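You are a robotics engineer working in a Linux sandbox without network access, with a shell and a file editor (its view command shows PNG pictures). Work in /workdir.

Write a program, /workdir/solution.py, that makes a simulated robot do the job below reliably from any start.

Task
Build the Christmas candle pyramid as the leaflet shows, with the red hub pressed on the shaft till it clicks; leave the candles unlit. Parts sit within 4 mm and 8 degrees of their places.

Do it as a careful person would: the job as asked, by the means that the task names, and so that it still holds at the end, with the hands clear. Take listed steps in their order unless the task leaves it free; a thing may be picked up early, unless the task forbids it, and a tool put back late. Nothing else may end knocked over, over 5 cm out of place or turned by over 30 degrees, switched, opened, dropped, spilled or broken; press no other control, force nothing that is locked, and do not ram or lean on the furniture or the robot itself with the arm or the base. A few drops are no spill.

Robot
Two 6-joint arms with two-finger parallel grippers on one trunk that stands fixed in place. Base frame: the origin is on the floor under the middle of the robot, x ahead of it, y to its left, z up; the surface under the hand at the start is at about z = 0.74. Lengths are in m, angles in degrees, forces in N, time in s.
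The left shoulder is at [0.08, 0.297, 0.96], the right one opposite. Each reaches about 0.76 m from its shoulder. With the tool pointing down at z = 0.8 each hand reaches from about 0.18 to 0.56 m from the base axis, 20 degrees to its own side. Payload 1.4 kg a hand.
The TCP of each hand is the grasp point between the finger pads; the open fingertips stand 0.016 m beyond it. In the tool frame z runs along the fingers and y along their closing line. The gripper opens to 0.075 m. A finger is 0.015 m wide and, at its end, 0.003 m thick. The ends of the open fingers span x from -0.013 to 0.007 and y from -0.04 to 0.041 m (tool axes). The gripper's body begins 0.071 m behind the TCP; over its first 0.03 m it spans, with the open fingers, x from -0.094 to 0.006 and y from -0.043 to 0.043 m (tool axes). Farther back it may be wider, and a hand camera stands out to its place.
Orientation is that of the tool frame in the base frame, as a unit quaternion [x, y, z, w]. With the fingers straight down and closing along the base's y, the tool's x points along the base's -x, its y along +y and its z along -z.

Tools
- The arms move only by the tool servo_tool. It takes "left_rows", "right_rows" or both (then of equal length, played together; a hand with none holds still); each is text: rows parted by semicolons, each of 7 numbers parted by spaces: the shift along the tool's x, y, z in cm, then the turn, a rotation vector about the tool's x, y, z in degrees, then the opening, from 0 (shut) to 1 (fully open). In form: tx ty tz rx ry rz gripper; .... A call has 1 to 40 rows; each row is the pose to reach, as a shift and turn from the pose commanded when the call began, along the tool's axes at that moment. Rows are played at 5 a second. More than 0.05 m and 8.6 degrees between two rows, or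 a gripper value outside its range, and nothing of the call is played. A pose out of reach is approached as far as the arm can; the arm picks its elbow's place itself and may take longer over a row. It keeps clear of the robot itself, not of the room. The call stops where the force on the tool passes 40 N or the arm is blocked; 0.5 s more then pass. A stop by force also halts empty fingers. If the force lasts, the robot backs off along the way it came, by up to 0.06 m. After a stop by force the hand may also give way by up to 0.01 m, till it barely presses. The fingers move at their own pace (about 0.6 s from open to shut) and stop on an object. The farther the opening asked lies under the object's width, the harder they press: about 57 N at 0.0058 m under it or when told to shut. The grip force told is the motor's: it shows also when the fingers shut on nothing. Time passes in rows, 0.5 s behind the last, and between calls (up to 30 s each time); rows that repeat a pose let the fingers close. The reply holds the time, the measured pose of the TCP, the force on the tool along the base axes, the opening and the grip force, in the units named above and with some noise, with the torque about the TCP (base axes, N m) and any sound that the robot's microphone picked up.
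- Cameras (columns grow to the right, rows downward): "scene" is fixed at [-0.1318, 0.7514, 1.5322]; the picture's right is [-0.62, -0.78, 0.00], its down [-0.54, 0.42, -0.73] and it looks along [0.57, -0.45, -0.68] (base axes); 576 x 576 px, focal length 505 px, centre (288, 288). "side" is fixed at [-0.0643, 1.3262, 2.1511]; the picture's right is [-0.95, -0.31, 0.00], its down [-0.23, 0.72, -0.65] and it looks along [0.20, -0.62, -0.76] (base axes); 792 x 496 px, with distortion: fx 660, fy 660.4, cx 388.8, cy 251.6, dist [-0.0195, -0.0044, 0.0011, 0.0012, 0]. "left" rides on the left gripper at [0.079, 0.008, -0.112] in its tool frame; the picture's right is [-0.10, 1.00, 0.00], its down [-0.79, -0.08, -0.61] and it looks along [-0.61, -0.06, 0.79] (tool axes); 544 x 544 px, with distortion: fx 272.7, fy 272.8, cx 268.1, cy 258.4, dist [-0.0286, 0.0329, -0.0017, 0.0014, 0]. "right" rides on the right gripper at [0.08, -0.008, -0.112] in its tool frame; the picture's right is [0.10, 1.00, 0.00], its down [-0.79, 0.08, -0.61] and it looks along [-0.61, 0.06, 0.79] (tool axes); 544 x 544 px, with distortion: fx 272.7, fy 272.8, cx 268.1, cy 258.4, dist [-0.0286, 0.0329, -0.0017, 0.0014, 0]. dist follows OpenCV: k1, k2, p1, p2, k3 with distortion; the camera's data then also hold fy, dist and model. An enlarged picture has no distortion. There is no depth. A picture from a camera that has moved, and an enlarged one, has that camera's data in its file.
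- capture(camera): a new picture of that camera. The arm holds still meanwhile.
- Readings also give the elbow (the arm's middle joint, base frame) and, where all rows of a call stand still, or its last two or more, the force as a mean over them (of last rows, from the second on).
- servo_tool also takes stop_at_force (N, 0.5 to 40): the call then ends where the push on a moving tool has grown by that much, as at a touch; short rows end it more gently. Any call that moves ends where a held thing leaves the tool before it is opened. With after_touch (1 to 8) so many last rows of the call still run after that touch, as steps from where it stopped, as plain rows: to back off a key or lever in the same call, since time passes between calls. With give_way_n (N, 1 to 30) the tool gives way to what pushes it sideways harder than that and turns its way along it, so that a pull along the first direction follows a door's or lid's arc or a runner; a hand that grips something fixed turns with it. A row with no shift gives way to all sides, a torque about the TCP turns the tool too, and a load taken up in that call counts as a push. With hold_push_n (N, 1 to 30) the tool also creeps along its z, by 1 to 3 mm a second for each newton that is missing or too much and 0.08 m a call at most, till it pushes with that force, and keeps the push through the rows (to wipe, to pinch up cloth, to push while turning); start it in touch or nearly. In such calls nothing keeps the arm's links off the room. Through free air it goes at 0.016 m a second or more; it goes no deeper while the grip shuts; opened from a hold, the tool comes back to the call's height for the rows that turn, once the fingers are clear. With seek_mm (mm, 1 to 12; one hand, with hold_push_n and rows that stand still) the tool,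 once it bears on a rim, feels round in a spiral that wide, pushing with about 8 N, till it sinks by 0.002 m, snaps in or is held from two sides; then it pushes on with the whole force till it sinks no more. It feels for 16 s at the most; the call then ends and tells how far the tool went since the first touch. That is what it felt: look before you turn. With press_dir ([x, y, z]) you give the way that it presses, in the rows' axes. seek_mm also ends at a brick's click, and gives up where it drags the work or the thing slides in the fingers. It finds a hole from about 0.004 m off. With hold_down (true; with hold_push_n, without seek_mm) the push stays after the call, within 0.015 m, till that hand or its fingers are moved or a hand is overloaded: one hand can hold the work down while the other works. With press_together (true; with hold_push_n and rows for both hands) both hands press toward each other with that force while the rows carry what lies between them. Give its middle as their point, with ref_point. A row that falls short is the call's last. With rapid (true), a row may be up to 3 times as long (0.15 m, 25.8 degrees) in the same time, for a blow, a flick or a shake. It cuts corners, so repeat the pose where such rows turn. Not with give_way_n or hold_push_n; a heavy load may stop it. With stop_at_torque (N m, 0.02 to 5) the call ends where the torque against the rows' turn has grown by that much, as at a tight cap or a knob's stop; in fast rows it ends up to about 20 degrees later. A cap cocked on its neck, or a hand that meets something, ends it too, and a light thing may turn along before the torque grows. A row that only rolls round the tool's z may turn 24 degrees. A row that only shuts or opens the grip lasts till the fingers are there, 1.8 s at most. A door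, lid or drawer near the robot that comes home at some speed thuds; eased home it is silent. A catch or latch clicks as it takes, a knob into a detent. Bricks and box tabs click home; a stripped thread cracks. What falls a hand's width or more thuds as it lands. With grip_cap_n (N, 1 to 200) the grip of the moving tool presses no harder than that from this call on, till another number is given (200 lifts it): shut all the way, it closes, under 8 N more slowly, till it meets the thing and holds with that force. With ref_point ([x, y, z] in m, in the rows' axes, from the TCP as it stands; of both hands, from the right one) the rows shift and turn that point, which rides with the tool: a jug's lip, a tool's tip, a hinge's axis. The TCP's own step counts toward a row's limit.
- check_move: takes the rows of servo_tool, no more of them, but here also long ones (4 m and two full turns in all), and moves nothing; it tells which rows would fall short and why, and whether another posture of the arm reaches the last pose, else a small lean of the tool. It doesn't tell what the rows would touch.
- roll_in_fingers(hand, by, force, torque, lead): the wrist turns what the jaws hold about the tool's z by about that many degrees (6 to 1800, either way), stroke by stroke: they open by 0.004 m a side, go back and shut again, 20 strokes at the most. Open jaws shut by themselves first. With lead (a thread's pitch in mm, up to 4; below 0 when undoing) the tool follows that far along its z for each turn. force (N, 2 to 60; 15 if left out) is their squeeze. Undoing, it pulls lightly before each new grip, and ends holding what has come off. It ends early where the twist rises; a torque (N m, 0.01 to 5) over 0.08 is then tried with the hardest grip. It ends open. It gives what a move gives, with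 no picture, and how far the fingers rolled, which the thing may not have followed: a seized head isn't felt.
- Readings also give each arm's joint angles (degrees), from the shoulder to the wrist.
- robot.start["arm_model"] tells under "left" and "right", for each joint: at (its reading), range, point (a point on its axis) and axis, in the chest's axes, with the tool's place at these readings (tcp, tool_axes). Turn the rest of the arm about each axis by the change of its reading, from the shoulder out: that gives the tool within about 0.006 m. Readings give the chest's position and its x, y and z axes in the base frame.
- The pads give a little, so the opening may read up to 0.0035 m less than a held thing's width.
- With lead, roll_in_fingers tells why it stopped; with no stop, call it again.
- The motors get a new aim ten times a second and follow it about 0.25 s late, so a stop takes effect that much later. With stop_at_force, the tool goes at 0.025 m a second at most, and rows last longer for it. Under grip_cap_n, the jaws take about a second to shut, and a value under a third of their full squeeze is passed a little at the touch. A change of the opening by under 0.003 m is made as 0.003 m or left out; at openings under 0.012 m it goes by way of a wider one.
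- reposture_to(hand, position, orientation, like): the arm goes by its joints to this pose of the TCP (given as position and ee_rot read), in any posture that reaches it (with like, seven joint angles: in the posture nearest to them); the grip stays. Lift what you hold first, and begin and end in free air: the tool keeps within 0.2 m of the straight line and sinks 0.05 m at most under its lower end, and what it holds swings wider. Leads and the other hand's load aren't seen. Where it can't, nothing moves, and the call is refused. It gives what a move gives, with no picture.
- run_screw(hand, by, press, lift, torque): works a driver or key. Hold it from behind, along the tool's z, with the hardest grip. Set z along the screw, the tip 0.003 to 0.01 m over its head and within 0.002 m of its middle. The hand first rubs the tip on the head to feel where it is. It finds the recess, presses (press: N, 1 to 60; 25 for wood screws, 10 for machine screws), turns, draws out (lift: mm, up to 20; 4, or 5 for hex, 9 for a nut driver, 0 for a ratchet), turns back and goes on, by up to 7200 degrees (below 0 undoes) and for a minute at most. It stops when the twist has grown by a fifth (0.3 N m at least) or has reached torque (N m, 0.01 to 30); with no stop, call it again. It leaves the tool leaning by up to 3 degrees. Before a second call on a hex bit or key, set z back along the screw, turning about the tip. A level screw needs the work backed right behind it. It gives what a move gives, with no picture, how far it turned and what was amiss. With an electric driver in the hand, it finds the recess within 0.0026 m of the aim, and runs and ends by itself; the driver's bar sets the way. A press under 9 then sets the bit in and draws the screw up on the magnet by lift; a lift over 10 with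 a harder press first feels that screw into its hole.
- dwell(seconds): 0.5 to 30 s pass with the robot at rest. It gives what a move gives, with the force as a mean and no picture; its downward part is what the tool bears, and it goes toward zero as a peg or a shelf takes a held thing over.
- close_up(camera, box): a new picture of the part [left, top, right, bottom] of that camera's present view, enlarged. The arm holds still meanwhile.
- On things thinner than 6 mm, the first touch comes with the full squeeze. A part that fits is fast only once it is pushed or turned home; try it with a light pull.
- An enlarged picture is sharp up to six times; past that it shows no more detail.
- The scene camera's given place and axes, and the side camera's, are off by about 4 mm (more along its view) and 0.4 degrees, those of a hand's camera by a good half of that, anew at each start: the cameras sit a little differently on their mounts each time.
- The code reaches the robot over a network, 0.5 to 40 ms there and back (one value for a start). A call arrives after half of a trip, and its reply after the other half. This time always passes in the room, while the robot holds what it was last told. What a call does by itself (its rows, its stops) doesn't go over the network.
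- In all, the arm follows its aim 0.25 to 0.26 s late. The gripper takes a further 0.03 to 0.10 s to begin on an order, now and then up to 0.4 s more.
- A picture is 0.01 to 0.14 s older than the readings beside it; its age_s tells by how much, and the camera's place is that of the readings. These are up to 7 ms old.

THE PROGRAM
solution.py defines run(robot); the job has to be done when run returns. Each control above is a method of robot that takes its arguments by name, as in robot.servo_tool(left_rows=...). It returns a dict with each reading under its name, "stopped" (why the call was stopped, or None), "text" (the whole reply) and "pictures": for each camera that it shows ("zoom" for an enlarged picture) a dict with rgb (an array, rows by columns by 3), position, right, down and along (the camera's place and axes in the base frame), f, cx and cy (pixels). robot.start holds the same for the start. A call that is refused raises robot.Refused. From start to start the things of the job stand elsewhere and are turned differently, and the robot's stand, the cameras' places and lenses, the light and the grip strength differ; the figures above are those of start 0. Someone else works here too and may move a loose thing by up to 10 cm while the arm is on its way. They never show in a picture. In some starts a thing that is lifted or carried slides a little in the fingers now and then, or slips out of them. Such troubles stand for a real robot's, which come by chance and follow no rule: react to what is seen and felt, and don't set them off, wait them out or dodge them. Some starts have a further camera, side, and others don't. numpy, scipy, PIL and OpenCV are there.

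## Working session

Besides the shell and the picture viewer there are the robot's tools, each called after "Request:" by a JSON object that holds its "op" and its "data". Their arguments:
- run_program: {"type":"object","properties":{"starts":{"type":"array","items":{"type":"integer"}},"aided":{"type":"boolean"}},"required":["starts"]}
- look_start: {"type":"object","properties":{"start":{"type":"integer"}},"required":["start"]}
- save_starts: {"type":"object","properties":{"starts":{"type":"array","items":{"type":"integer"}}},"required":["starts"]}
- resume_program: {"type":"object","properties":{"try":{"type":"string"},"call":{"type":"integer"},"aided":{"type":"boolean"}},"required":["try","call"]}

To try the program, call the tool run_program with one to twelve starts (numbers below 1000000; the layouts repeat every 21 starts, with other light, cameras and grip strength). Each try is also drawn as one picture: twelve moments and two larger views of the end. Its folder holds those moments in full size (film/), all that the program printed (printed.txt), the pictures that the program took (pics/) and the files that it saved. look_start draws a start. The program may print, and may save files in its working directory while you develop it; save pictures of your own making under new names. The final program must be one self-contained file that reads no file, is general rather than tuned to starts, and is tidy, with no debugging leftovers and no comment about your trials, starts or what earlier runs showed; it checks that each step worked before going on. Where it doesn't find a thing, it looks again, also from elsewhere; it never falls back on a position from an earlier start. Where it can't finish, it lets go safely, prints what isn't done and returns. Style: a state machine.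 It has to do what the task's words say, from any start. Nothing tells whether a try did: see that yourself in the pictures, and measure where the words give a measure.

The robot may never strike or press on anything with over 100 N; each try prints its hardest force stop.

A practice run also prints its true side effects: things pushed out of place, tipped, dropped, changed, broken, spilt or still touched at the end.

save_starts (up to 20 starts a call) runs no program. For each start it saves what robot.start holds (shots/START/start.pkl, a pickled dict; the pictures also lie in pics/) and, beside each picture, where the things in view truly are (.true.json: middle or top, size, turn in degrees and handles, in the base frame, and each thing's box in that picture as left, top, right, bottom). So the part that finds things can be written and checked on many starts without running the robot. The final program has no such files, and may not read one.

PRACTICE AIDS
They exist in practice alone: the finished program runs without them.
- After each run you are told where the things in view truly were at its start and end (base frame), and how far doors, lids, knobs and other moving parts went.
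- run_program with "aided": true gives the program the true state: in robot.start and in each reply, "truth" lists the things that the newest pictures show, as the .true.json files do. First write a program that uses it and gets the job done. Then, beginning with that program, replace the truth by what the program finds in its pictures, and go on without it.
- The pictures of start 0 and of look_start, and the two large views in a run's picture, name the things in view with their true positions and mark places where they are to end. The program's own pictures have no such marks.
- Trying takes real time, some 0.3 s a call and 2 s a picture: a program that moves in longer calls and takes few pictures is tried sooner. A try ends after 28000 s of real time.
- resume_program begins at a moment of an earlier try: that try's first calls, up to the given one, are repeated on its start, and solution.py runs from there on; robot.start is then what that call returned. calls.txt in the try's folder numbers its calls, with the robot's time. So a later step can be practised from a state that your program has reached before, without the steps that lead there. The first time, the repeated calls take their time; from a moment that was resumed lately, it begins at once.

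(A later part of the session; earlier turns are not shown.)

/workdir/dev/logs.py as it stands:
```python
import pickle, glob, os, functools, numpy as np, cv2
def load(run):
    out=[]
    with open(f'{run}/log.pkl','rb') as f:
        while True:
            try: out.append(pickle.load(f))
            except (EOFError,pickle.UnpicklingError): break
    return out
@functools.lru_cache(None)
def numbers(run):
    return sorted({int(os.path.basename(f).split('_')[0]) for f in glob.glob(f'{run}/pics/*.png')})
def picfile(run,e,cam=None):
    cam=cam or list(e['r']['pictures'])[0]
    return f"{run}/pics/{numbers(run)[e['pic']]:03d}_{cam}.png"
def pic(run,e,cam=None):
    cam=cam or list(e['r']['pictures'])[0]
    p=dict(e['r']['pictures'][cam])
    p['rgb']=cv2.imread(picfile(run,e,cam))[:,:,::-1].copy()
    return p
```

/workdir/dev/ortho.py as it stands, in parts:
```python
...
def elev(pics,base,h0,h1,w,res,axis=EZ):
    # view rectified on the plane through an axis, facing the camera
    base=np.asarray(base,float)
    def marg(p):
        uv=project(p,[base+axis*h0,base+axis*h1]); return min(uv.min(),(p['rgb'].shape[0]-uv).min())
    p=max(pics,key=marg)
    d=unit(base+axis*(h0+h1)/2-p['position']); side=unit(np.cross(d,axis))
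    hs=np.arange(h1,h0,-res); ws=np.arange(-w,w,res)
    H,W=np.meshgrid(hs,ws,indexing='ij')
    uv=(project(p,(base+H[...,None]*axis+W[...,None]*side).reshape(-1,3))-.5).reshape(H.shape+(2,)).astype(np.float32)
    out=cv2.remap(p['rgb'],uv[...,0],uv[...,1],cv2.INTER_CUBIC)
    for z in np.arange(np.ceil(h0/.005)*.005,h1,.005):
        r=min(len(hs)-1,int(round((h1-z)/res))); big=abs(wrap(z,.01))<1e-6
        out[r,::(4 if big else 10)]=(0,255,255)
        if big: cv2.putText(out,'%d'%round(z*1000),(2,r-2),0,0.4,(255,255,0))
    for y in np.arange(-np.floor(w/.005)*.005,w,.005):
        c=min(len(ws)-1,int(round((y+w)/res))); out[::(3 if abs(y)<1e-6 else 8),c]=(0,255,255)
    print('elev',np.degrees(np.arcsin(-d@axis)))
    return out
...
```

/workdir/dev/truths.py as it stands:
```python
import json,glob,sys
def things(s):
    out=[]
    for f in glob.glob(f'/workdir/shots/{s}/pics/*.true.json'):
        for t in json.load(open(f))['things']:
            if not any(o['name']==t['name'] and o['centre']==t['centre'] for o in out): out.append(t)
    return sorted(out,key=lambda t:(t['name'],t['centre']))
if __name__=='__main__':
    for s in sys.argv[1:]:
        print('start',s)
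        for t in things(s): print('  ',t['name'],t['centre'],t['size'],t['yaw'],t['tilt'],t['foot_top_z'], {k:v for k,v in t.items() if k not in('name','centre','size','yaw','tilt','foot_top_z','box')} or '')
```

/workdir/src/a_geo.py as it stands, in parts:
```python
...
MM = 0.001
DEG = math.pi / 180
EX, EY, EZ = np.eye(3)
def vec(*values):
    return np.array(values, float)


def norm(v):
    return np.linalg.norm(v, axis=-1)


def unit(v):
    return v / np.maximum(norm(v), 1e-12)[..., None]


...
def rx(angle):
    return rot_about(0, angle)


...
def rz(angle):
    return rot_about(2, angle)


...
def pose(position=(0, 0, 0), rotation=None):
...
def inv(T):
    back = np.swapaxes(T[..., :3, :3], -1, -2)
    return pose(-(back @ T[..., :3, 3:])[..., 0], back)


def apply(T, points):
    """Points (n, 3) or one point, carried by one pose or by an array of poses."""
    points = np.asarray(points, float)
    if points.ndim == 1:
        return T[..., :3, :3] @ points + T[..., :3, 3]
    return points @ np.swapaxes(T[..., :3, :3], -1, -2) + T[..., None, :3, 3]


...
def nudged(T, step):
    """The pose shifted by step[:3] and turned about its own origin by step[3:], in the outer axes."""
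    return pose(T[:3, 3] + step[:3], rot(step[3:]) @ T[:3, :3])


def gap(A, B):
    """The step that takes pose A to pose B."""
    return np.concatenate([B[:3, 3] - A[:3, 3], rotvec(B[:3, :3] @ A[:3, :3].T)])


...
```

View /workdir/tmp/a.png

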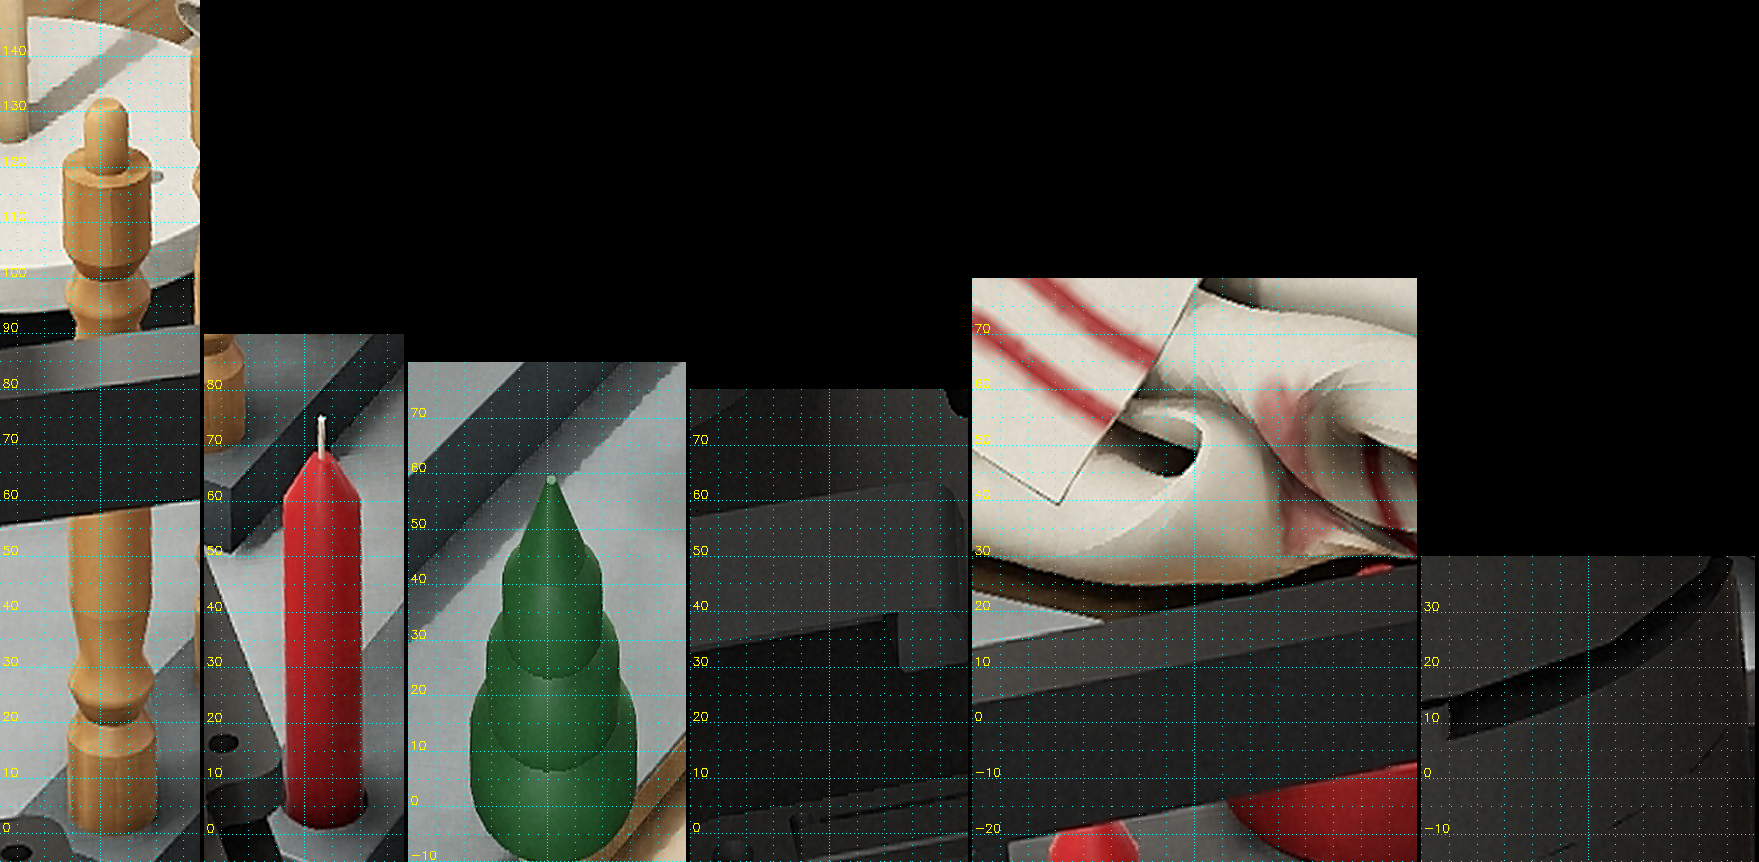

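View /workdir/tmp/b.png

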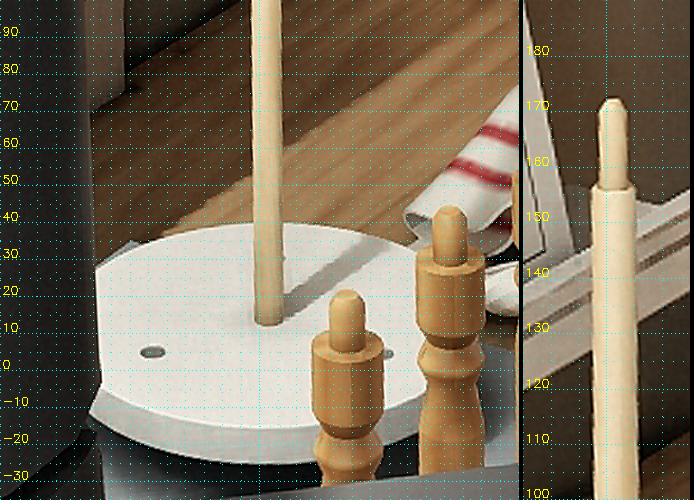

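View /workdir/tmp/c.png

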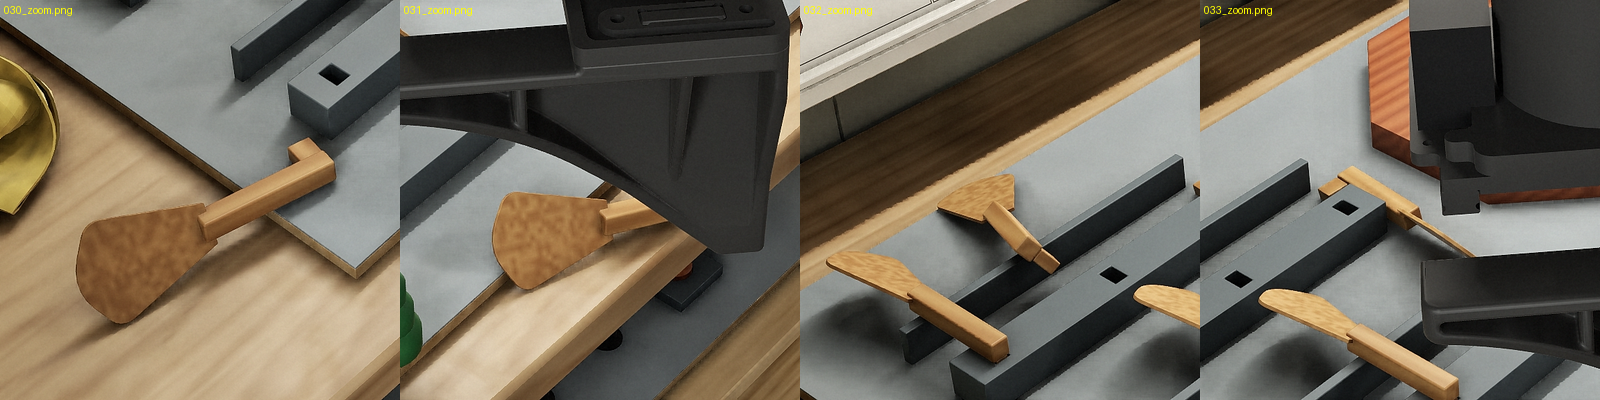

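```bash
cd /workdir; cat > src/b_shape.py <<'E'


# ---------------------------------------------------------------------------------------------
# Shapes: edges for matching against pictures, convex cells for hiding and clearance.
# ---------------------------------------------------------------------------------------------

TRAY, HOLE, TEAK, PINE, RED, GREEN, WHITE, BLACK, BRASS = range(9)
CELL_FACES = 14
GOLDEN = 0.6180339887


def ring(radius, count, start=0.0, centre=(0, 0)):
    angles = start + np.arange(count) * 2 * math.pi / count
    return np.stack([np.cos(angles), np.sin(angles)], 1) * radius + centre


def rectangle(x0, x1, y0, y1, bevel=0.0):
    if not bevel:
        return vec((x0, y0), (x1, y0), (x1, y1), (x0, y1))
    return vec((x0 + bevel, y0), (x1 - bevel, y0), (x1, y0 + bevel), (x1, y1 - bevel),
               (x1 - bevel, y1), (x0 + bevel, y1), (x0, y1 - bevel), (x0, y0 + bevel))


def with_z(outline, z):
    return np.column_stack([outline, np.full(len(outline), float(z))])


def midpoints(length, spacing):
    count = max(1, round(length / spacing))
    return (np.arange(count) + 0.5) / count


class Shape:
    """Built in millimetres, kept in metres."""

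    def __init__(self, spacing=1.0):
        self.spacing = spacing
        self.edges, self.limbs, self.planes, self.spheres, self.skin = [], [], [], [], []

    def edge(self, points, tangents, normal_a, normal_b, stuff_a, stuff_b=None):
        """Points where face a, to the tangent's left, meets face b. Without stuff_b: an outline only."""
        columns = [points * MM, tangents, normal_a, normal_b, [stuff_a], [-1 if stuff_b is None else stuff_b]]
        self.edges.append(np.hstack([np.broadcast_to(c, (len(points), np.shape(c)[-1])) for c in columns]))

    def line(self, start, end, *faces):
        self.edge(start + midpoints(norm(end - start), self.spacing)[:, None] * (end - start),
                  unit(end - start), *faces)

    def cell(self, lower, upper):
        """A convex solid between two outlines that run anticlockwise; returns its faces' normals."""
        points = np.vstack([lower, upper])
        onward = np.roll(lower + upper, -1, 0) - lower - upper
        top = unit(np.cross(onward[0], onward[1]))
        normals = np.vstack([unit(np.cross(onward, upper - lower)), -top, top])
        planes = np.column_stack([normals, (points @ normals.T).max(0) * MM])
        self.planes.append(planes[np.arange(CELL_FACES) % len(planes)])
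        centre = (points.min(0) + points.max(0)) / 2
        self.spheres.append(np.append(centre, norm(points - centre).max()) * MM)
        return normals

    def loft(self, lower, upper, stuff=None, sharp=True, foot=True, rounded=False, grain=4.0):
        """A convex solid with its edges; a rounded one shows only its outline along its sides."""
        normals = self.cell(lower, upper)
        crease = stuff if sharp else None
        count = len(lower)
        for i in range(count):
            j = (i + 1) % count
            height = max(norm(upper[i] - lower[i]), norm(upper[j] - lower[j]))
            for t in np.linspace(0, 1, 2 + int(height / grain)):
                a, b = lower[i] + t * (upper[i] - lower[i]), lower[j] + t * (upper[j] - lower[j])
                steps = np.arange(0, 1, 1 / (1 + int(norm(b - a) / grain)))
                self.skin.append((a + steps[:, None] * (b - a)) * MM)
            if stuff is None:
                continue
            self.line(upper[i], upper[j], normals[-1], normals[i], stuff, crease)
            if foot:
                self.line(lower[i], lower[j], normals[i], normals[-2], stuff, crease)
            self.line(lower[j], upper[j], normals[i], normals[j], stuff, None if rounded else crease)
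        return self

    def prism(self, outline, z0, z1, stuff=None, frame=np.eye(4), **style):
        return self.loft(apply(frame, with_z(outline, z0)), apply(frame, with_z(outline, z1)), stuff, **style)

    def box(self, x0, x1, y0, y1, z0, z1, stuff=None, **style):
        return self.prism(rectangle(x0, x1, y0, y1), z0, z1, stuff, **style)

    def mark(self, outline, z, inside, outside):
        """A hole's rim or an inlay on a face that looks up."""
        points = with_z(outline, z)
        for start, end in zip(points, np.roll(points, -1, 0)):
            self.line(start, end, EZ, EZ, inside, outside)
        return self

    def disc(self, centre, radius, z, inside, outside):
        count = max(16, round(2 * math.pi * radius / self.spacing))
        self.edge(with_z(ring(radius, count, 0, centre), z), with_z(ring(1, count, math.pi / 2), 0),
                  EZ, EZ, inside, outside)
        return self

    def lathe(self, profile, stuff, creases=()):
        """A turned solid about z. The profile holds (radius, z) from the foot up; creases index it."""
        profile = np.array(profile, float)
        profile = np.vstack([(0, profile[0, 1]), profile, (0, profile[-1, 1])])
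        steps = np.diff(profile, axis=0)
        normals = unit(np.column_stack([steps[:, 1], -steps[:, 0]]))
        for k, (start, step, normal) in enumerate(zip(profile, steps, normals)):
            if step[1] > 0:
                along = start + midpoints(norm(step), self.spacing)[:, None] * step
                self.limbs.append(np.column_stack([along * MM, np.tile([*normal, stuff], (len(along), 1))]))
                end = start + step
                self.cell(with_z(ring(start[0], 12), start[1]), with_z(ring(end[0], 12), end[1]))
            for radius, z in start + np.linspace(0, 1, 1 + int(norm(step) / 4), endpoint=False)[:, None] * step:
                self.skin.append(with_z(ring(radius, 3 + int(radius * 1.5), z), z) * MM)
            bulge = k and steps[k - 1, 0] * step[1] - steps[k - 1, 1] * step[0] > 0
            if bulge or k - 1 in creases:
                count = max(12, round(2 * math.pi * start[0] / self.spacing))
                above, below = (with_z(ring(n[0], count), n[1]) for n in (normal, normals[k - 1]))
                self.edge(with_z(ring(start[0], count), start[1]), with_z(ring(1, count, math.pi / 2), 0),
                          above, below, stuff, stuff if k - 1 in creases else None)
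        return self

    def done(self):
        self.edges = np.vstack(self.edges or [np.zeros((0, 14))])
        self.limbs = np.vstack(self.limbs or [np.zeros((0, 5))])
        self.planes, self.spheres = np.array(self.planes), np.array(self.spheres)
        self.skin = np.vstack(self.skin)
        self.centre = (self.skin.min(0) + self.skin.max(0)) / 2
        self.radius = norm(self.skin - self.centre).max()
        return self

    def outline(self, eye):
        """What shows from eye: points, tangents, the stuff to the left and right (-1: open), and a lottery."""
        point, tangent, a, b = (self.edges[:, k:k + 3] for k in (0, 3, 6, 9))
        stuff_a, stuff_b = self.edges[:, 12], self.edges[:, 13]
        sight = unit(eye - point)
        face_a, face_b = (a * sight).sum(1), (b * sight).sum(1)
        only_a, only_b = (face_a > 0) & (face_b <= 0), (face_b > 0) & (face_a <= 0)
        both = (face_a > 0) & (face_b > 0) & (stuff_b >= 0)
        keep = np.flatnonzero(only_a | only_b | both)
        flip = only_b[keep] | (both & (face_a < 0.06) & (face_b > face_a))[keep]
        own = np.where(flip & (stuff_b[keep] >= 0), stuff_b[keep], stuff_a[keep])
        other = np.where((both & (np.minimum(face_a, face_b) > 0.06))[keep], stuff_b[keep], -1)
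        found = [(point[keep], tangent[keep] * np.where(flip, -1, 1)[:, None], own, other, keep)]
        radius, z, out, up, stuff = self.limbs.T
        cosine = (out * radius + up * (z - eye[2])) / (out * max(math.hypot(*eye[:2]), 1e-9))
        keep = np.flatnonzero(np.abs(cosine) < 1)
        for side in (1, -1):
            angle = math.atan2(eye[1], eye[0]) + side * np.arccos(cosine[keep])
            way = np.column_stack([np.cos(angle), np.sin(angle)])
            found.append((np.column_stack([way * radius[keep, None], z[keep]]),
                          side * np.column_stack([-way * up[keep, None], out[keep]]),
                          stuff[keep], np.full(len(keep), -1), keep))
        point, tangent, own, other, index = (np.concatenate(column) for column in zip(*found))
        return point, tangent, own.astype(int), other.astype(int), index * GOLDEN % 1

    def hides(self, eye, points, margin):
        """Which points lie behind the solid, grown by margin, as seen from eye."""
        rays = points - eye
        length = norm(rays)
        rays = rays / length[:, None]
        centres = self.spheres[:, :3] - eye
        along = rays @ centres.T
        reach = self.spheres[:, 3] + max(margin, 0) * 1.7
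        i, k = np.nonzero(((centres ** 2).sum(1) - along ** 2 < reach ** 2) & (along - reach < length[:, None]))
        planes = self.planes[k]
        rate = np.einsum('pfd,pd->pf', planes[..., :3], rays[i])
        cross = (planes[..., 3] + margin - planes[..., :3] @ eye) / np.where(np.abs(rate) < 1e-9, 1e-9, rate)
        enter = np.where(rate <= -1e-9, cross, 0).max(1, initial=0)
        leave = np.where(rate > -1e-9, cross, np.inf).min(1, initial=np.inf)
        hidden = np.zeros(len(points), bool)
        hidden[i[(enter < leave) & (enter < length[i] - 4 * max(margin, 0))]] = True
        return hidden

    def distance(self, points, limit):
        """How far points lie outside the solid (below 0: inside), up to limit."""
        result = np.full(len(points), limit, float)
        near = np.flatnonzero(((points - self.centre) ** 2).sum(1) < (self.radius + limit) ** 2)
        if len(near):
            close, centres = points[near], self.spheres[:, :3]
            squares = (close ** 2).sum(1)[:, None] - 2 * close @ centres.T + (centres ** 2).sum(1)
            inside = squares < (self.spheres[:, 3] + limit) ** 2
            for k in np.flatnonzero(inside.any(0)):
                i = near[inside[:, k]]
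                depth = (self.planes[k, :, :3] @ points[i].T - self.planes[k, :, 3:]).max(0)
                result[i] = np.minimum(result[i], depth)
        return result
E
cat > src/c_parts.py <<'E'


# ---------------------------------------------------------------------------------------------
# The kit. The world frame is the tray's: origin on its top, x away from the robot, y to the left.
# ---------------------------------------------------------------------------------------------

D = dict(tx0=-212.6, tx1=128.4, ty0=-381, ty1=381, tz=9,
         prx=-88.3, prw=14, pry0=-290.5, pry1=-123.5, prz=12,
         crx=-162, crw=14, cry0=-214, cry1=-38, crz=12,
         frx=-162, frw=16, fry0=-15.5, fry1=129, frz=11, fh=3.5,
         ax0=-153, ax1=-127.5, ay0=153, ay1=339, az=20, sx=-139, sl=6, sw=4, rx=-93, rw=2.5, rz=24, step=136,
         bh=18, ba=103, bp=73.6, bpr=4.6, bc=85, bcr=7.25, bcb=15, b0=4.1, b0b=8,
         ch=8, cw=8.5, cl=84, cr=5.15, cb=4, cc=17, cc2=13.5, cz=11.5, cH=24, c0=4.8,
         dr=56, dz0=11.5, dz1=21, dh=35, dhr=3.5, sr=4, sz=164, tr=2.6,
         hr=28, hh=20, hs0=13, hs1=25, hsw=4, kr=7, kz=40,
         pl=63, pw=5.5, pz0=14, pz1=25, pt=10.8, ptw=3.4, pa=30, pb=20, pbz=19.5)


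def tray_shape():
    d = D
    s = Shape(2.5).box(d['tx0'], d['tx1'], d['ty0'], d['ty1'], -d['tz'], 0, TRAY, foot=False, grain=50)
    s.box(d['prx'] - d['prw'], d['prx'] + d['prw'], d['pry0'], d['pry1'], 0, d['prz'], TRAY)
    s.box(d['crx'] - d['crw'], d['crx'] + d['crw'], d['cry0'], d['cry1'], 0, d['crz'], TRAY)
    s.box(d['frx'] - d['frw'], d['frx'] + d['frw'], d['fry0'], d['fry1'], 0, d['frz'], TRAY)
    for y in (0, 56, 112):
        s.disc((d['frx'], y), d['fh'], d['frz'], HOLE, TRAY)
    for x in (0, d['step']):
        s.box(x + d['ax0'], x + d['ax1'], d['ay0'], d['ay1'], 0, d['az'], TRAY)
        s.box(x + d['rx'] - d['rw'], x + d['rx'] + d['rw'], d['ay0'], d['ay1'], 0, d['rz'], TRAY)
        for y in (170, 245, 320):
            s.mark(rectangle(x + d['sx'] - d['sl'], x + d['sx'] + d['sl'], y - d['sw'], y + d['sw']), d['az'], HOLE, TRAY)
    return s.done()


def base_shape():
    d = D
    s = Shape(1.5).prism(ring(d['ba'] / math.cos(math.pi / 8), 8, math.pi / 8), 0, d['bh'], TEAK)
    for centre in ring(d['bp'], 4, math.pi / 4):
        s.disc(centre, d['bpr'], d['bh'], HOLE, TEAK)
    for centre in ring(d['bc'], 4):
        s.disc(centre, d['bcr'], d['bh'], HOLE, BRASS).disc(centre, d['bcb'], d['bh'], BRASS, TEAK)
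    return s.disc((0, 0), d['b0'], d['bh'], HOLE, BRASS).disc((0, 0), d['b0b'], d['bh'], BRASS, TEAK).done()


def cross_shape():
    d = D
    s = Shape()
    for k in range(2):
        s.prism(rectangle(-d['cl'], d['cl'], -d['cw'], d['cw'], d['cb']), 0, d['ch'], TEAK,
                pose(rotation=rz((k + 0.5) * math.pi / 2)))
    for centre in ring(d['bp'], 4, math.pi / 4):
        s.disc(centre, d['cr'], d['ch'], HOLE, TEAK)
    s.lathe([(d['cc'], 0), (d['cc'], d['ch']), (d['cc2'], d['cz']), (d['cc2'], d['cH'] - 1.5), (d['cc2'] - 1.5, d['cH'])], TEAK)
    return s.disc((0, 0), d['c0'], d['cH'], HOLE, TEAK).done()


def turntable_shape():
    d = D
    s = Shape().lathe([(d['dr'], d['dz0']), (d['dr'], d['dz1'])], WHITE, creases=(1,))
    s.lathe([(2.5, 0), (3.7, 2), (3.7, d['dz0'])], PINE)
    s.lathe([(d['sr'], d['dz1']), (d['sr'], d['sz']), (d['tr'], d['sz']), (d['tr'], 178), (1.5, 180)], PINE)
    for centre in ring(d['dh'], 3, math.pi):
        s.disc(centre, d['dhr'], d['dz1'], HOLE, WHITE)
    return s.done()


def hub_shape():
    d = D
    s = Shape().lathe([(d['hr'], 0), (d['hr'], d['hh'])], RED, creases=(1,))
    s.lathe([(d['kr'], d['hh']), (d['kr'], d['kz'] - 3), (d['kr'] - 3, d['kz'])], RED)
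    for k in range(6):
        s.mark(rectangle(d['hs0'], d['hs1'], -d['hsw'], d['hsw']) @ rz(k * math.pi / 3)[:2, :2].T, d['hh'], HOLE, RED)
    return s.done()


def pillar_shape():
    return Shape().lathe([(2.8, 0), (4, 1.5), (4, 10), (8, 10), (8, 22), (5, 27), (7.6, 32), (5.3, 38), (7.4, 52), (7.5, 80),
                          (5.5, 97), (7.6, 102), (5, 106), (8, 110), (8, 124), (4, 124), (4, 134.5), (2.4, 137)], PINE).done()


def candle_shape():
    return Shape().lathe([(5.8, 0), (6.9, 1.5), (6.9, 65), (1.3, 73)], RED).done()


def tree_shape():
    s = Shape().lathe([(2, 0), (3, 1.2), (3, 8), (8.5, 8), (8.5, 11), (3.5, 11), (3.5, 16)], PINE)
    return s.lathe([(15, 16), (15, 24), (10.5, 28), (12, 29), (12, 36), (7.5, 40), (9, 41), (9, 48), (5.5, 54), (6.5, 55), (0.8, 67)], GREEN).done()


def snowman_shape():
    s = Shape().lathe([(2, 0), (3, 1.2), (3, 8)], PINE)
    s.lathe([(7, 8), (12, 13), (14, 20), (12.5, 27), (8, 32), (9.5, 38), (8, 45)], WHITE)
    return s.lathe([(11.5, 45), (11.5, 47), (7.3, 47), (7.3, 59)], BLACK).done()


def paddle_shape():
    """Origin at the middle of the tenon's end; x along the stem, z up."""
    d = D
    s = Shape()
    along = pose((0, 0, 0), vec((0, 0, 1), (1, 0, 0), (0, 1, 0)))
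    x0 = -d['pt'] / 2
    s.prism(rectangle(-d['pw'], d['pw'], d['pz0'], d['pz1'], 0.9), x0, x0 + d['pl'], PINE, along, sharp=False)
    s.box(x0, -x0, -d['ptw'], d['ptw'], 0, d['pz0'], PINE, sharp=False)
    half = [(58, 8.7), (102, 20.3), (107, 19.3), (112, 13), (115.2, 6), (116, 2)]
    outline = vec(*[(x, -y) for x, y in half], *half[::-1]) * (1, d['pb'] / 20 / math.cos(d['pa'] * DEG))
    s.prism(outline, -1, 1, PINE, pose((x0, 0, d['pbz']), rx(d['pa'] * DEG)), sharp=False)
    return s.done()
E
cat > src/d_see.py <<'E'


# ---------------------------------------------------------------------------------------------
# Seeing: frames with uncertain poses are fitted so that their shapes' edges lie on the pictures'.
# ---------------------------------------------------------------------------------------------

def spread(shift, turn):
    """A pose's covariance from its deviations in millimetres and degrees, for all axes or each."""
    return np.diag(np.concatenate([np.ones(3) * shift * MM, np.ones(3) * turn * DEG]) ** 2 + 1e-12)


class Frame:
    """A pose within a parent frame, perhaps with a shape."""

    def __init__(self, local, parent=None, shape=None):
        self.local, self.parent, self.shape = np.array(local), parent, shape

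    @property
    def T(self):
        return self.local if self.parent is None else self.parent.T @ self.local

    def chain(self):
        return [self] + (self.parent.chain() if self.parent else [])

    def attach(self, parent):
        self.local = self.T if parent is None else inv(parent.T) @ self.T
        self.parent = parent


def camera_pose(picture):
    u, _, v = np.linalg.svd(np.column_stack([picture['right'], picture['down'], picture['along']]))
    return pose(picture['position'], u @ v)


def log_colour(rgb):
    """Brightness and two colour ratios, all as logarithms."""
    logs = np.log(np.maximum(rgb, 0) + 8)
    return np.stack([logs.mean(-1), logs[..., 0] - logs[..., 1], logs[..., 1] - logs[..., 2]], -1)


class View:
    """A picture and the frame of its camera. Pixels here are those of a lens without distortion."""

    def __init__(self, picture, camera, gain=(1, 1, 1)):
        self.camera, self.gain = camera, np.float32(gain)
        self.rgb = np.asarray(picture['rgb'], np.uint8)
        self.size = vec(*self.rgb.shape[1::-1])
        self.focal = vec(picture['f'], picture.get('fy', picture['f']))
        self.middle = vec(picture['cx'], picture['cy'])
        self.dist = picture.get('dist')
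        self.levels = [self.rgb]

    def pixels(self, points):
        seen = apply(inv(self.camera.T), points)
        depth = np.maximum(seen[..., 2], 1e-3)
        return seen[..., :2] / depth[..., None] * self.focal + self.middle, depth

    def rays(self, pixels):
        flat = (pixels - self.middle) / self.focal
        return unit(np.concatenate([flat, np.ones(flat.shape[:-1] + (1,))], -1) @ self.camera.T[:3, :3].T)

    def on_level(self, pixels, z):
        rays, eye = self.rays(pixels), self.camera.T[:3, 3]
        return eye + rays * ((z - eye[2]) / np.minimum(rays[..., 2:], -1e-3))

    def inside(self, pixels, border=0):
        return ((pixels > border) & (pixels < self.size - border)).all(-1)

    def distorted(self, pixels):
        if self.dist is None:
            return pixels
        k1, k2, p1, p2, k3 = self.dist
        x, y = np.moveaxis(np.clip((pixels - self.middle) / self.focal, -2, 2), -1, 0)
        r2 = x * x + y * y
        scale = 1 + r2 * (k1 + r2 * (k2 + r2 * k3))
        return np.stack([x * scale + 2 * p1 * x * y + p2 * (r2 + 2 * x * x),
                         y * scale + 2 * p2 * x * y + p1 * (r2 + 2 * y * y)], -1) * self.focal + self.middle

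    def sample(self, pixels, level=0):
        """Colours at a two-dimensional array of pixels, blurred by halving the picture level times."""
        while len(self.levels) <= level:
            self.levels.append(cv2.pyrDown(self.levels[-1]))
        where = ((self.distorted(pixels) - 0.5) / 2 ** level).astype(np.float32)
        return cv2.remap(self.levels[level], where, None, cv2.INTER_LINEAR, borderMode=cv2.BORDER_REPLICATE) * self.gain


class Outline:
    """The points of some frames' edges that show in a view."""

    def __init__(self, view, frames, solids, spacing=5.0, most=150):
        self.view = view
        eye = view.camera.T[:3, 3]
        found = []
        for k, frame in enumerate(frames):
            T = frame.T
            local, tangent, own, other, lottery = frame.shape.outline(apply(inv(T), eye))
            point = apply(T, local)
            pixel, depth = view.pixels(point)
            step = view.pixels(point + tangent @ T[:3, :3].T * frame.shape.spacing * MM)[0] - pixel
            chance = np.where(view.inside(pixel, 5) & (depth > 0.03), norm(step) / spacing, 0)
            limit = most * (3 if frame.shape.radius > 0.1 else 1.5)
            keep = lottery < chance * min(1, limit / max(chance.sum(), 1))
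            found.append((local[keep], point[keep], unit(step[keep]), own[keep], other[keep], np.full(keep.sum(), k)))
        local, point, tangent, own, other, owner = (np.concatenate(column) for column in zip(*found))
        shown = np.ones(len(point), bool)
        for solid in solids:
            back = inv(solid.T)
            mine = owner == (frames.index(solid) if solid in frames else -1)
            for group, margin in ((mine, -0.25 * MM), (~mine, getattr(solid, 'blur', 0.6 * MM))):
                i = np.flatnonzero(group & shown)
                if len(i):
                    shown[i] = ~solid.shape.hides(apply(back, eye), apply(back, point[i]), margin)
        self.frames = frames
        self.local, self.tangent, self.own, self.other, self.owner = (
            column[shown] for column in (local, tangent, own, other, owner))
        self.normal = self.tangent[:, ::-1] * (-1, 1)
        self.pixel, self.depth = view.pixels(point[shown])

    def __len__(self):
        return len(self.owner)

    def points(self):
        poses = np.array([frame.T for frame in self.frames])[self.owner]
        return np.einsum('pij,pj->pi', poses[:, :3, :3], self.local) + poses[:, :3, 3]

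    def linearise(self, free):
        """How far each point has moved along its normal, and how that changes with the free frames."""
        view, points = self.view, self.points()
        pixel, depth = view.pixels(points)
        scaled = self.normal * view.focal
        slope = np.column_stack([scaled, -(self.normal * (pixel - view.middle)).sum(1)]) / depth[:, None]
        slope = slope @ view.camera.T[:3, :3].T
        jacobian = np.zeros((len(points), 6 * len(free)))
        chains, watcher = [frame.chain() for frame in self.frames], view.camera.chain()
        for k, frame in enumerate(free):
            sign = (np.array([frame in chain for chain in chains], int) - (frame in watcher))[self.owner]
            i = np.flatnonzero(sign)
            if len(i):
                axes = frame.parent.T[:3, :3] if frame.parent else np.eye(3)
                push = slope[i] * sign[i, None]
                jacobian[i, 6 * k:6 * k + 3] = push @ axes
                jacobian[i, 6 * k + 3:6 * k + 6] = np.cross(points[i] - frame.T[:3, 3], push) @ axes
        return ((pixel - self.pixel) * self.normal).sum(1), jacobian

    def measure(self, reach):
        """Finds the three likeliest edges within reach pixels across each point."""
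        level = int(np.clip(math.ceil(math.log2(max(reach, 1) / 14)), 0, 3))
        self.stride = stride = 2 ** level
        half = math.ceil(reach / stride) + 3
        line = self.pixel[:, None] + np.arange(-half, half + 1)[:, None] * stride * self.normal[:, None]
        before, middle, after = (self.view.sample(line + k * stride * self.tangent[:, None], level)
                                 for k in (-1.5, 0, 1.5))
        colour = (before + middle + after) / 3
        slope = norm(colour[:, 2:] - colour[:, :-2])
        sideways = norm(after - before)[:, 2:-2] * (2 / 3)
        left, peak, right = slope[:, :-2], slope[:, 1:-1], slope[:, 2:]
        logs = log_colour(colour)
        inner, outer = logs[:, :-4], logs[:, 4:]
        contrast = norm((outer - inner) * (1, 2, 2))
        score = contrast ** 2 / (contrast ** 2 + 0.15 ** 2) * peak ** 2 / (peak ** 2 + 4 * sideways ** 2 + 25)
        score *= plausible(inner, outer, self.own[:, None], self.other[:, None])
        score *= (peak > left) & (peak >= right) & self.view.inside(line[:, 2:-2], 2 * stride)
        offset = np.arange(2 - half, half - 1) + (right - left) / np.maximum(2 * (2 * peak - left - right), 1e-6)
        best = np.argsort(-score, 1)[:, :3]
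        self.score = np.take_along_axis(score, best, 1)
        self.offset = np.where(self.score > 0, np.take_along_axis(offset, best, 1), 0) * stride


def plausible(inner, outer, own, other):
    darker = np.clip((outer[..., 0] - inner[..., 0]) / 0.2, 0.1, 1)
    return np.where(own == HOLE, darker, 1)


class Fit:
    """Moves the free frames (a dict of each to its covariance) to match the views, pass by pass."""

    def __init__(self, views, frames, solids, free, reaches=(4, 1.5), most=150):
        self.free, self.views = list(free), views
        priors = [frame.local.copy() for frame in self.free]
        information = np.zeros((6 * len(free),) * 2)
        for k, frame in enumerate(self.free):
            information[6 * k:6 * k + 6, 6 * k:6 * k + 6] = np.linalg.inv(free[frame])
        self.covariance = np.linalg.inv(information)
        for reach in reaches:
            self.outlines = [o for o in (Outline(view, frames, solids, most=most) for view in views) if len(o)]
            for o in self.outlines:
                o.reach = max(3.0, reach * MM * o.view.focal[0] / np.median(o.depth))
                o.measure(o.reach)
            for share in (0.5, 0.35, 0.25, 0.18, 0.12):
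                stiffness = information.copy()
                pull = information @ np.concatenate([gap(f.local, p) for f, p in zip(self.free, priors)])
                for o in self.outlines:
                    moved, jacobian = o.linearise(self.free)
                    width = max(0.8 * o.stride, o.reach * share)
                    miss = o.offset - moved[:, None]
                    belief = o.score * np.exp(-0.5 * (miss / width) ** 2)
                    belief /= belief.sum(1, keepdims=True) + 0.08
                    o.support = (o.score * np.exp(-0.5 * (miss / (1.2 * o.stride)) ** 2)).max(1)
                    stiffness += (jacobian.T * belief.sum(1)) @ jacobian / (1.5 * width) ** 2
                    pull += jacobian.T @ (belief * miss).sum(1) / (1.5 * width) ** 2
                    o.miss, o.belief = miss, belief
                self.covariance = np.linalg.inv(stiffness)
                for frame, step in zip(self.free, (self.covariance @ pull).reshape(-1, 6)):
                    frame.local = nudged(frame.local, step)

    def support(self, frame=None, view=None):
        """The share of the frame's visible edge points that found an edge, and their number."""
        marks = [o.support if frame is None else o.support[o.owner == o.frames.index(frame)]
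                 for o in self.outlines if view in (None, o.view)]
        marks = np.concatenate(marks + [np.zeros(0)])
        return (marks > 0.25).sum() / max(len(marks), 1), len(marks)

    def spread(self, frame):
        k = 6 * self.free.index(frame)
        return self.covariance[k:k + 6, k:k + 6]
E
cat > dev/base.py <<'E'
import sys,os; sys.path.insert(0,'/workdir/dev')
for _f in sorted(os.listdir('/workdir/src')):
    if _f.endswith('.py'): exec(compile(open('/workdir/src/'+_f).read(),_f,'exec'))
from logs import *
np.set_printoptions(precision=2,suppress=True,linewidth=190)
def save(f,im): cv2.imwrite(f,np.ascontiguousarray(im[:,:,::-1]))
def read_pose(r,h): return pose(r[h+'_position'],Rotation.from_quat(r[h+'_ee_rot']).as_matrix())
def overlay(view,frames,solids=None,scale=1,fit=None,size=None):
    if size: scale=size/view.rgb.shape[1]
    im=cv2.resize(view.rgb,None,fx=scale,fy=scale,interpolation=cv2.INTER_CUBIC if scale>=1 else cv2.INTER_AREA)
    if fit:
        for o in fit.outlines:
            if o.view is view:
                px=view.distorted(view.pixels(o.points())[0])*scale
                for p,s in zip(px,o.support): cv2.circle(im,tuple(np.int32((p-.5)*16)),10,(0,255,0) if s>.25 else (255,0,255),-1,cv2.LINE_AA,4)
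    elif frames:
        o=Outline(view,frames,solids or frames,spacing=4/scale,most=2000)
        for p in view.distorted(o.pixel)*scale: cv2.circle(im,tuple(np.int32((p-.5)*16)),8,(0,255,255),-1,cv2.LINE_AA,4)
    return im
def grid(ims,cols):
    h=max(i.shape[0] for i in ims); w=max(i.shape[1] for i in ims)
    out=np.zeros((h*((len(ims)+cols-1)//cols),w*cols,3),np.uint8)
    for k,i in enumerate(ims): out[h*(k//cols):h*(k//cols)+i.shape[0],w*(k%cols):w*(k%cols)+i.shape[1]]=i
    return out
E
cat > dev/t1.py <<'E'
exec(open('/workdir/dev/base.py').read())
from truths import things
def scene(start):
    T=things(start); cr=[t for t in T if 'cross' in t['name']][0]
    K=pose(rotation=rz((cr['yaw']+90)*DEG)); K[:3,3]=vec(*cr['centre'][:2],.749)-apply(K,(.045,-.192,0))
    F=dict(tray=Frame(pose()),base=Frame(pose()),cross=Frame(pose((.045,-.192,0))),turntable=Frame(pose((.045,-.319,.001))),hub=Frame(pose((-.116,-.341,0),rz(35*DEG))))
    for i in range(4):
        F[f'pillar{i}']=Frame(pose((-.088,-.138-.046*i,.002))); F[f'candle{i}']=Frame(pose((-.162,-.053-.0487*i,.002)))
    for i,t in enumerate(T):
        c=apply(inv(K),t['centre'])
        if 'paddle' in t['name'] and t['tilt']==0 and abs(t['yaw']-cr['yaw'])<2: F[f'paddle{i}']=Frame(pose((c[0]-.0526,c[1],.007)))
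        if 'tree' in t['name'] and t['tilt']==0: F[f'tree{i}']=Frame(pose(c-(0,0,.0335)))
        if 'snow' in t['name'] and t['tilt']==0: F[f'snowman{i}']=Frame(pose(c-(0,0,.0295)))
    build(F); return K,F
def build(F,only=None):
    S={}
    for n,f in F.items():
        k=n.rstrip('0123456789')
        if only and k not in only: continue
        if k not in S: S[k]=globals()[k+'_shape']()
        f.shape=S[k]
if __name__=='__main__':
    run='runs/009_start6'; L=load(run); K,F=scene(6)
    P=[pic(run,e) for e in L if e['name']=='close_up']
    cam=Frame(inv(K)@camera_pose(P[0])); V=[View(p,cam) for p in P]
    fr=list(F.values()); t=time.time(); c0=cam.local
    f=Fit(V[:18],[F['tray'],F['base'],F['cross']],fr,{cam:spread(5,.5)},(10,5,2.5)); print(time.time()-t,f.support(),gap(c0,cam.local)*1000)
    save('tmp/a.png',grid([overlay(V[i],fr,size=480) for i in (0,1,2,3,6,7,8,10,12,13,14,16)],4))
E
python3 dev/t1.py
```

```text
0.5071532726287842 (np.float64(0.6621306853009685), 8157) [ 5.97 -3.39  1.    3.1   3.1   2.28]
```

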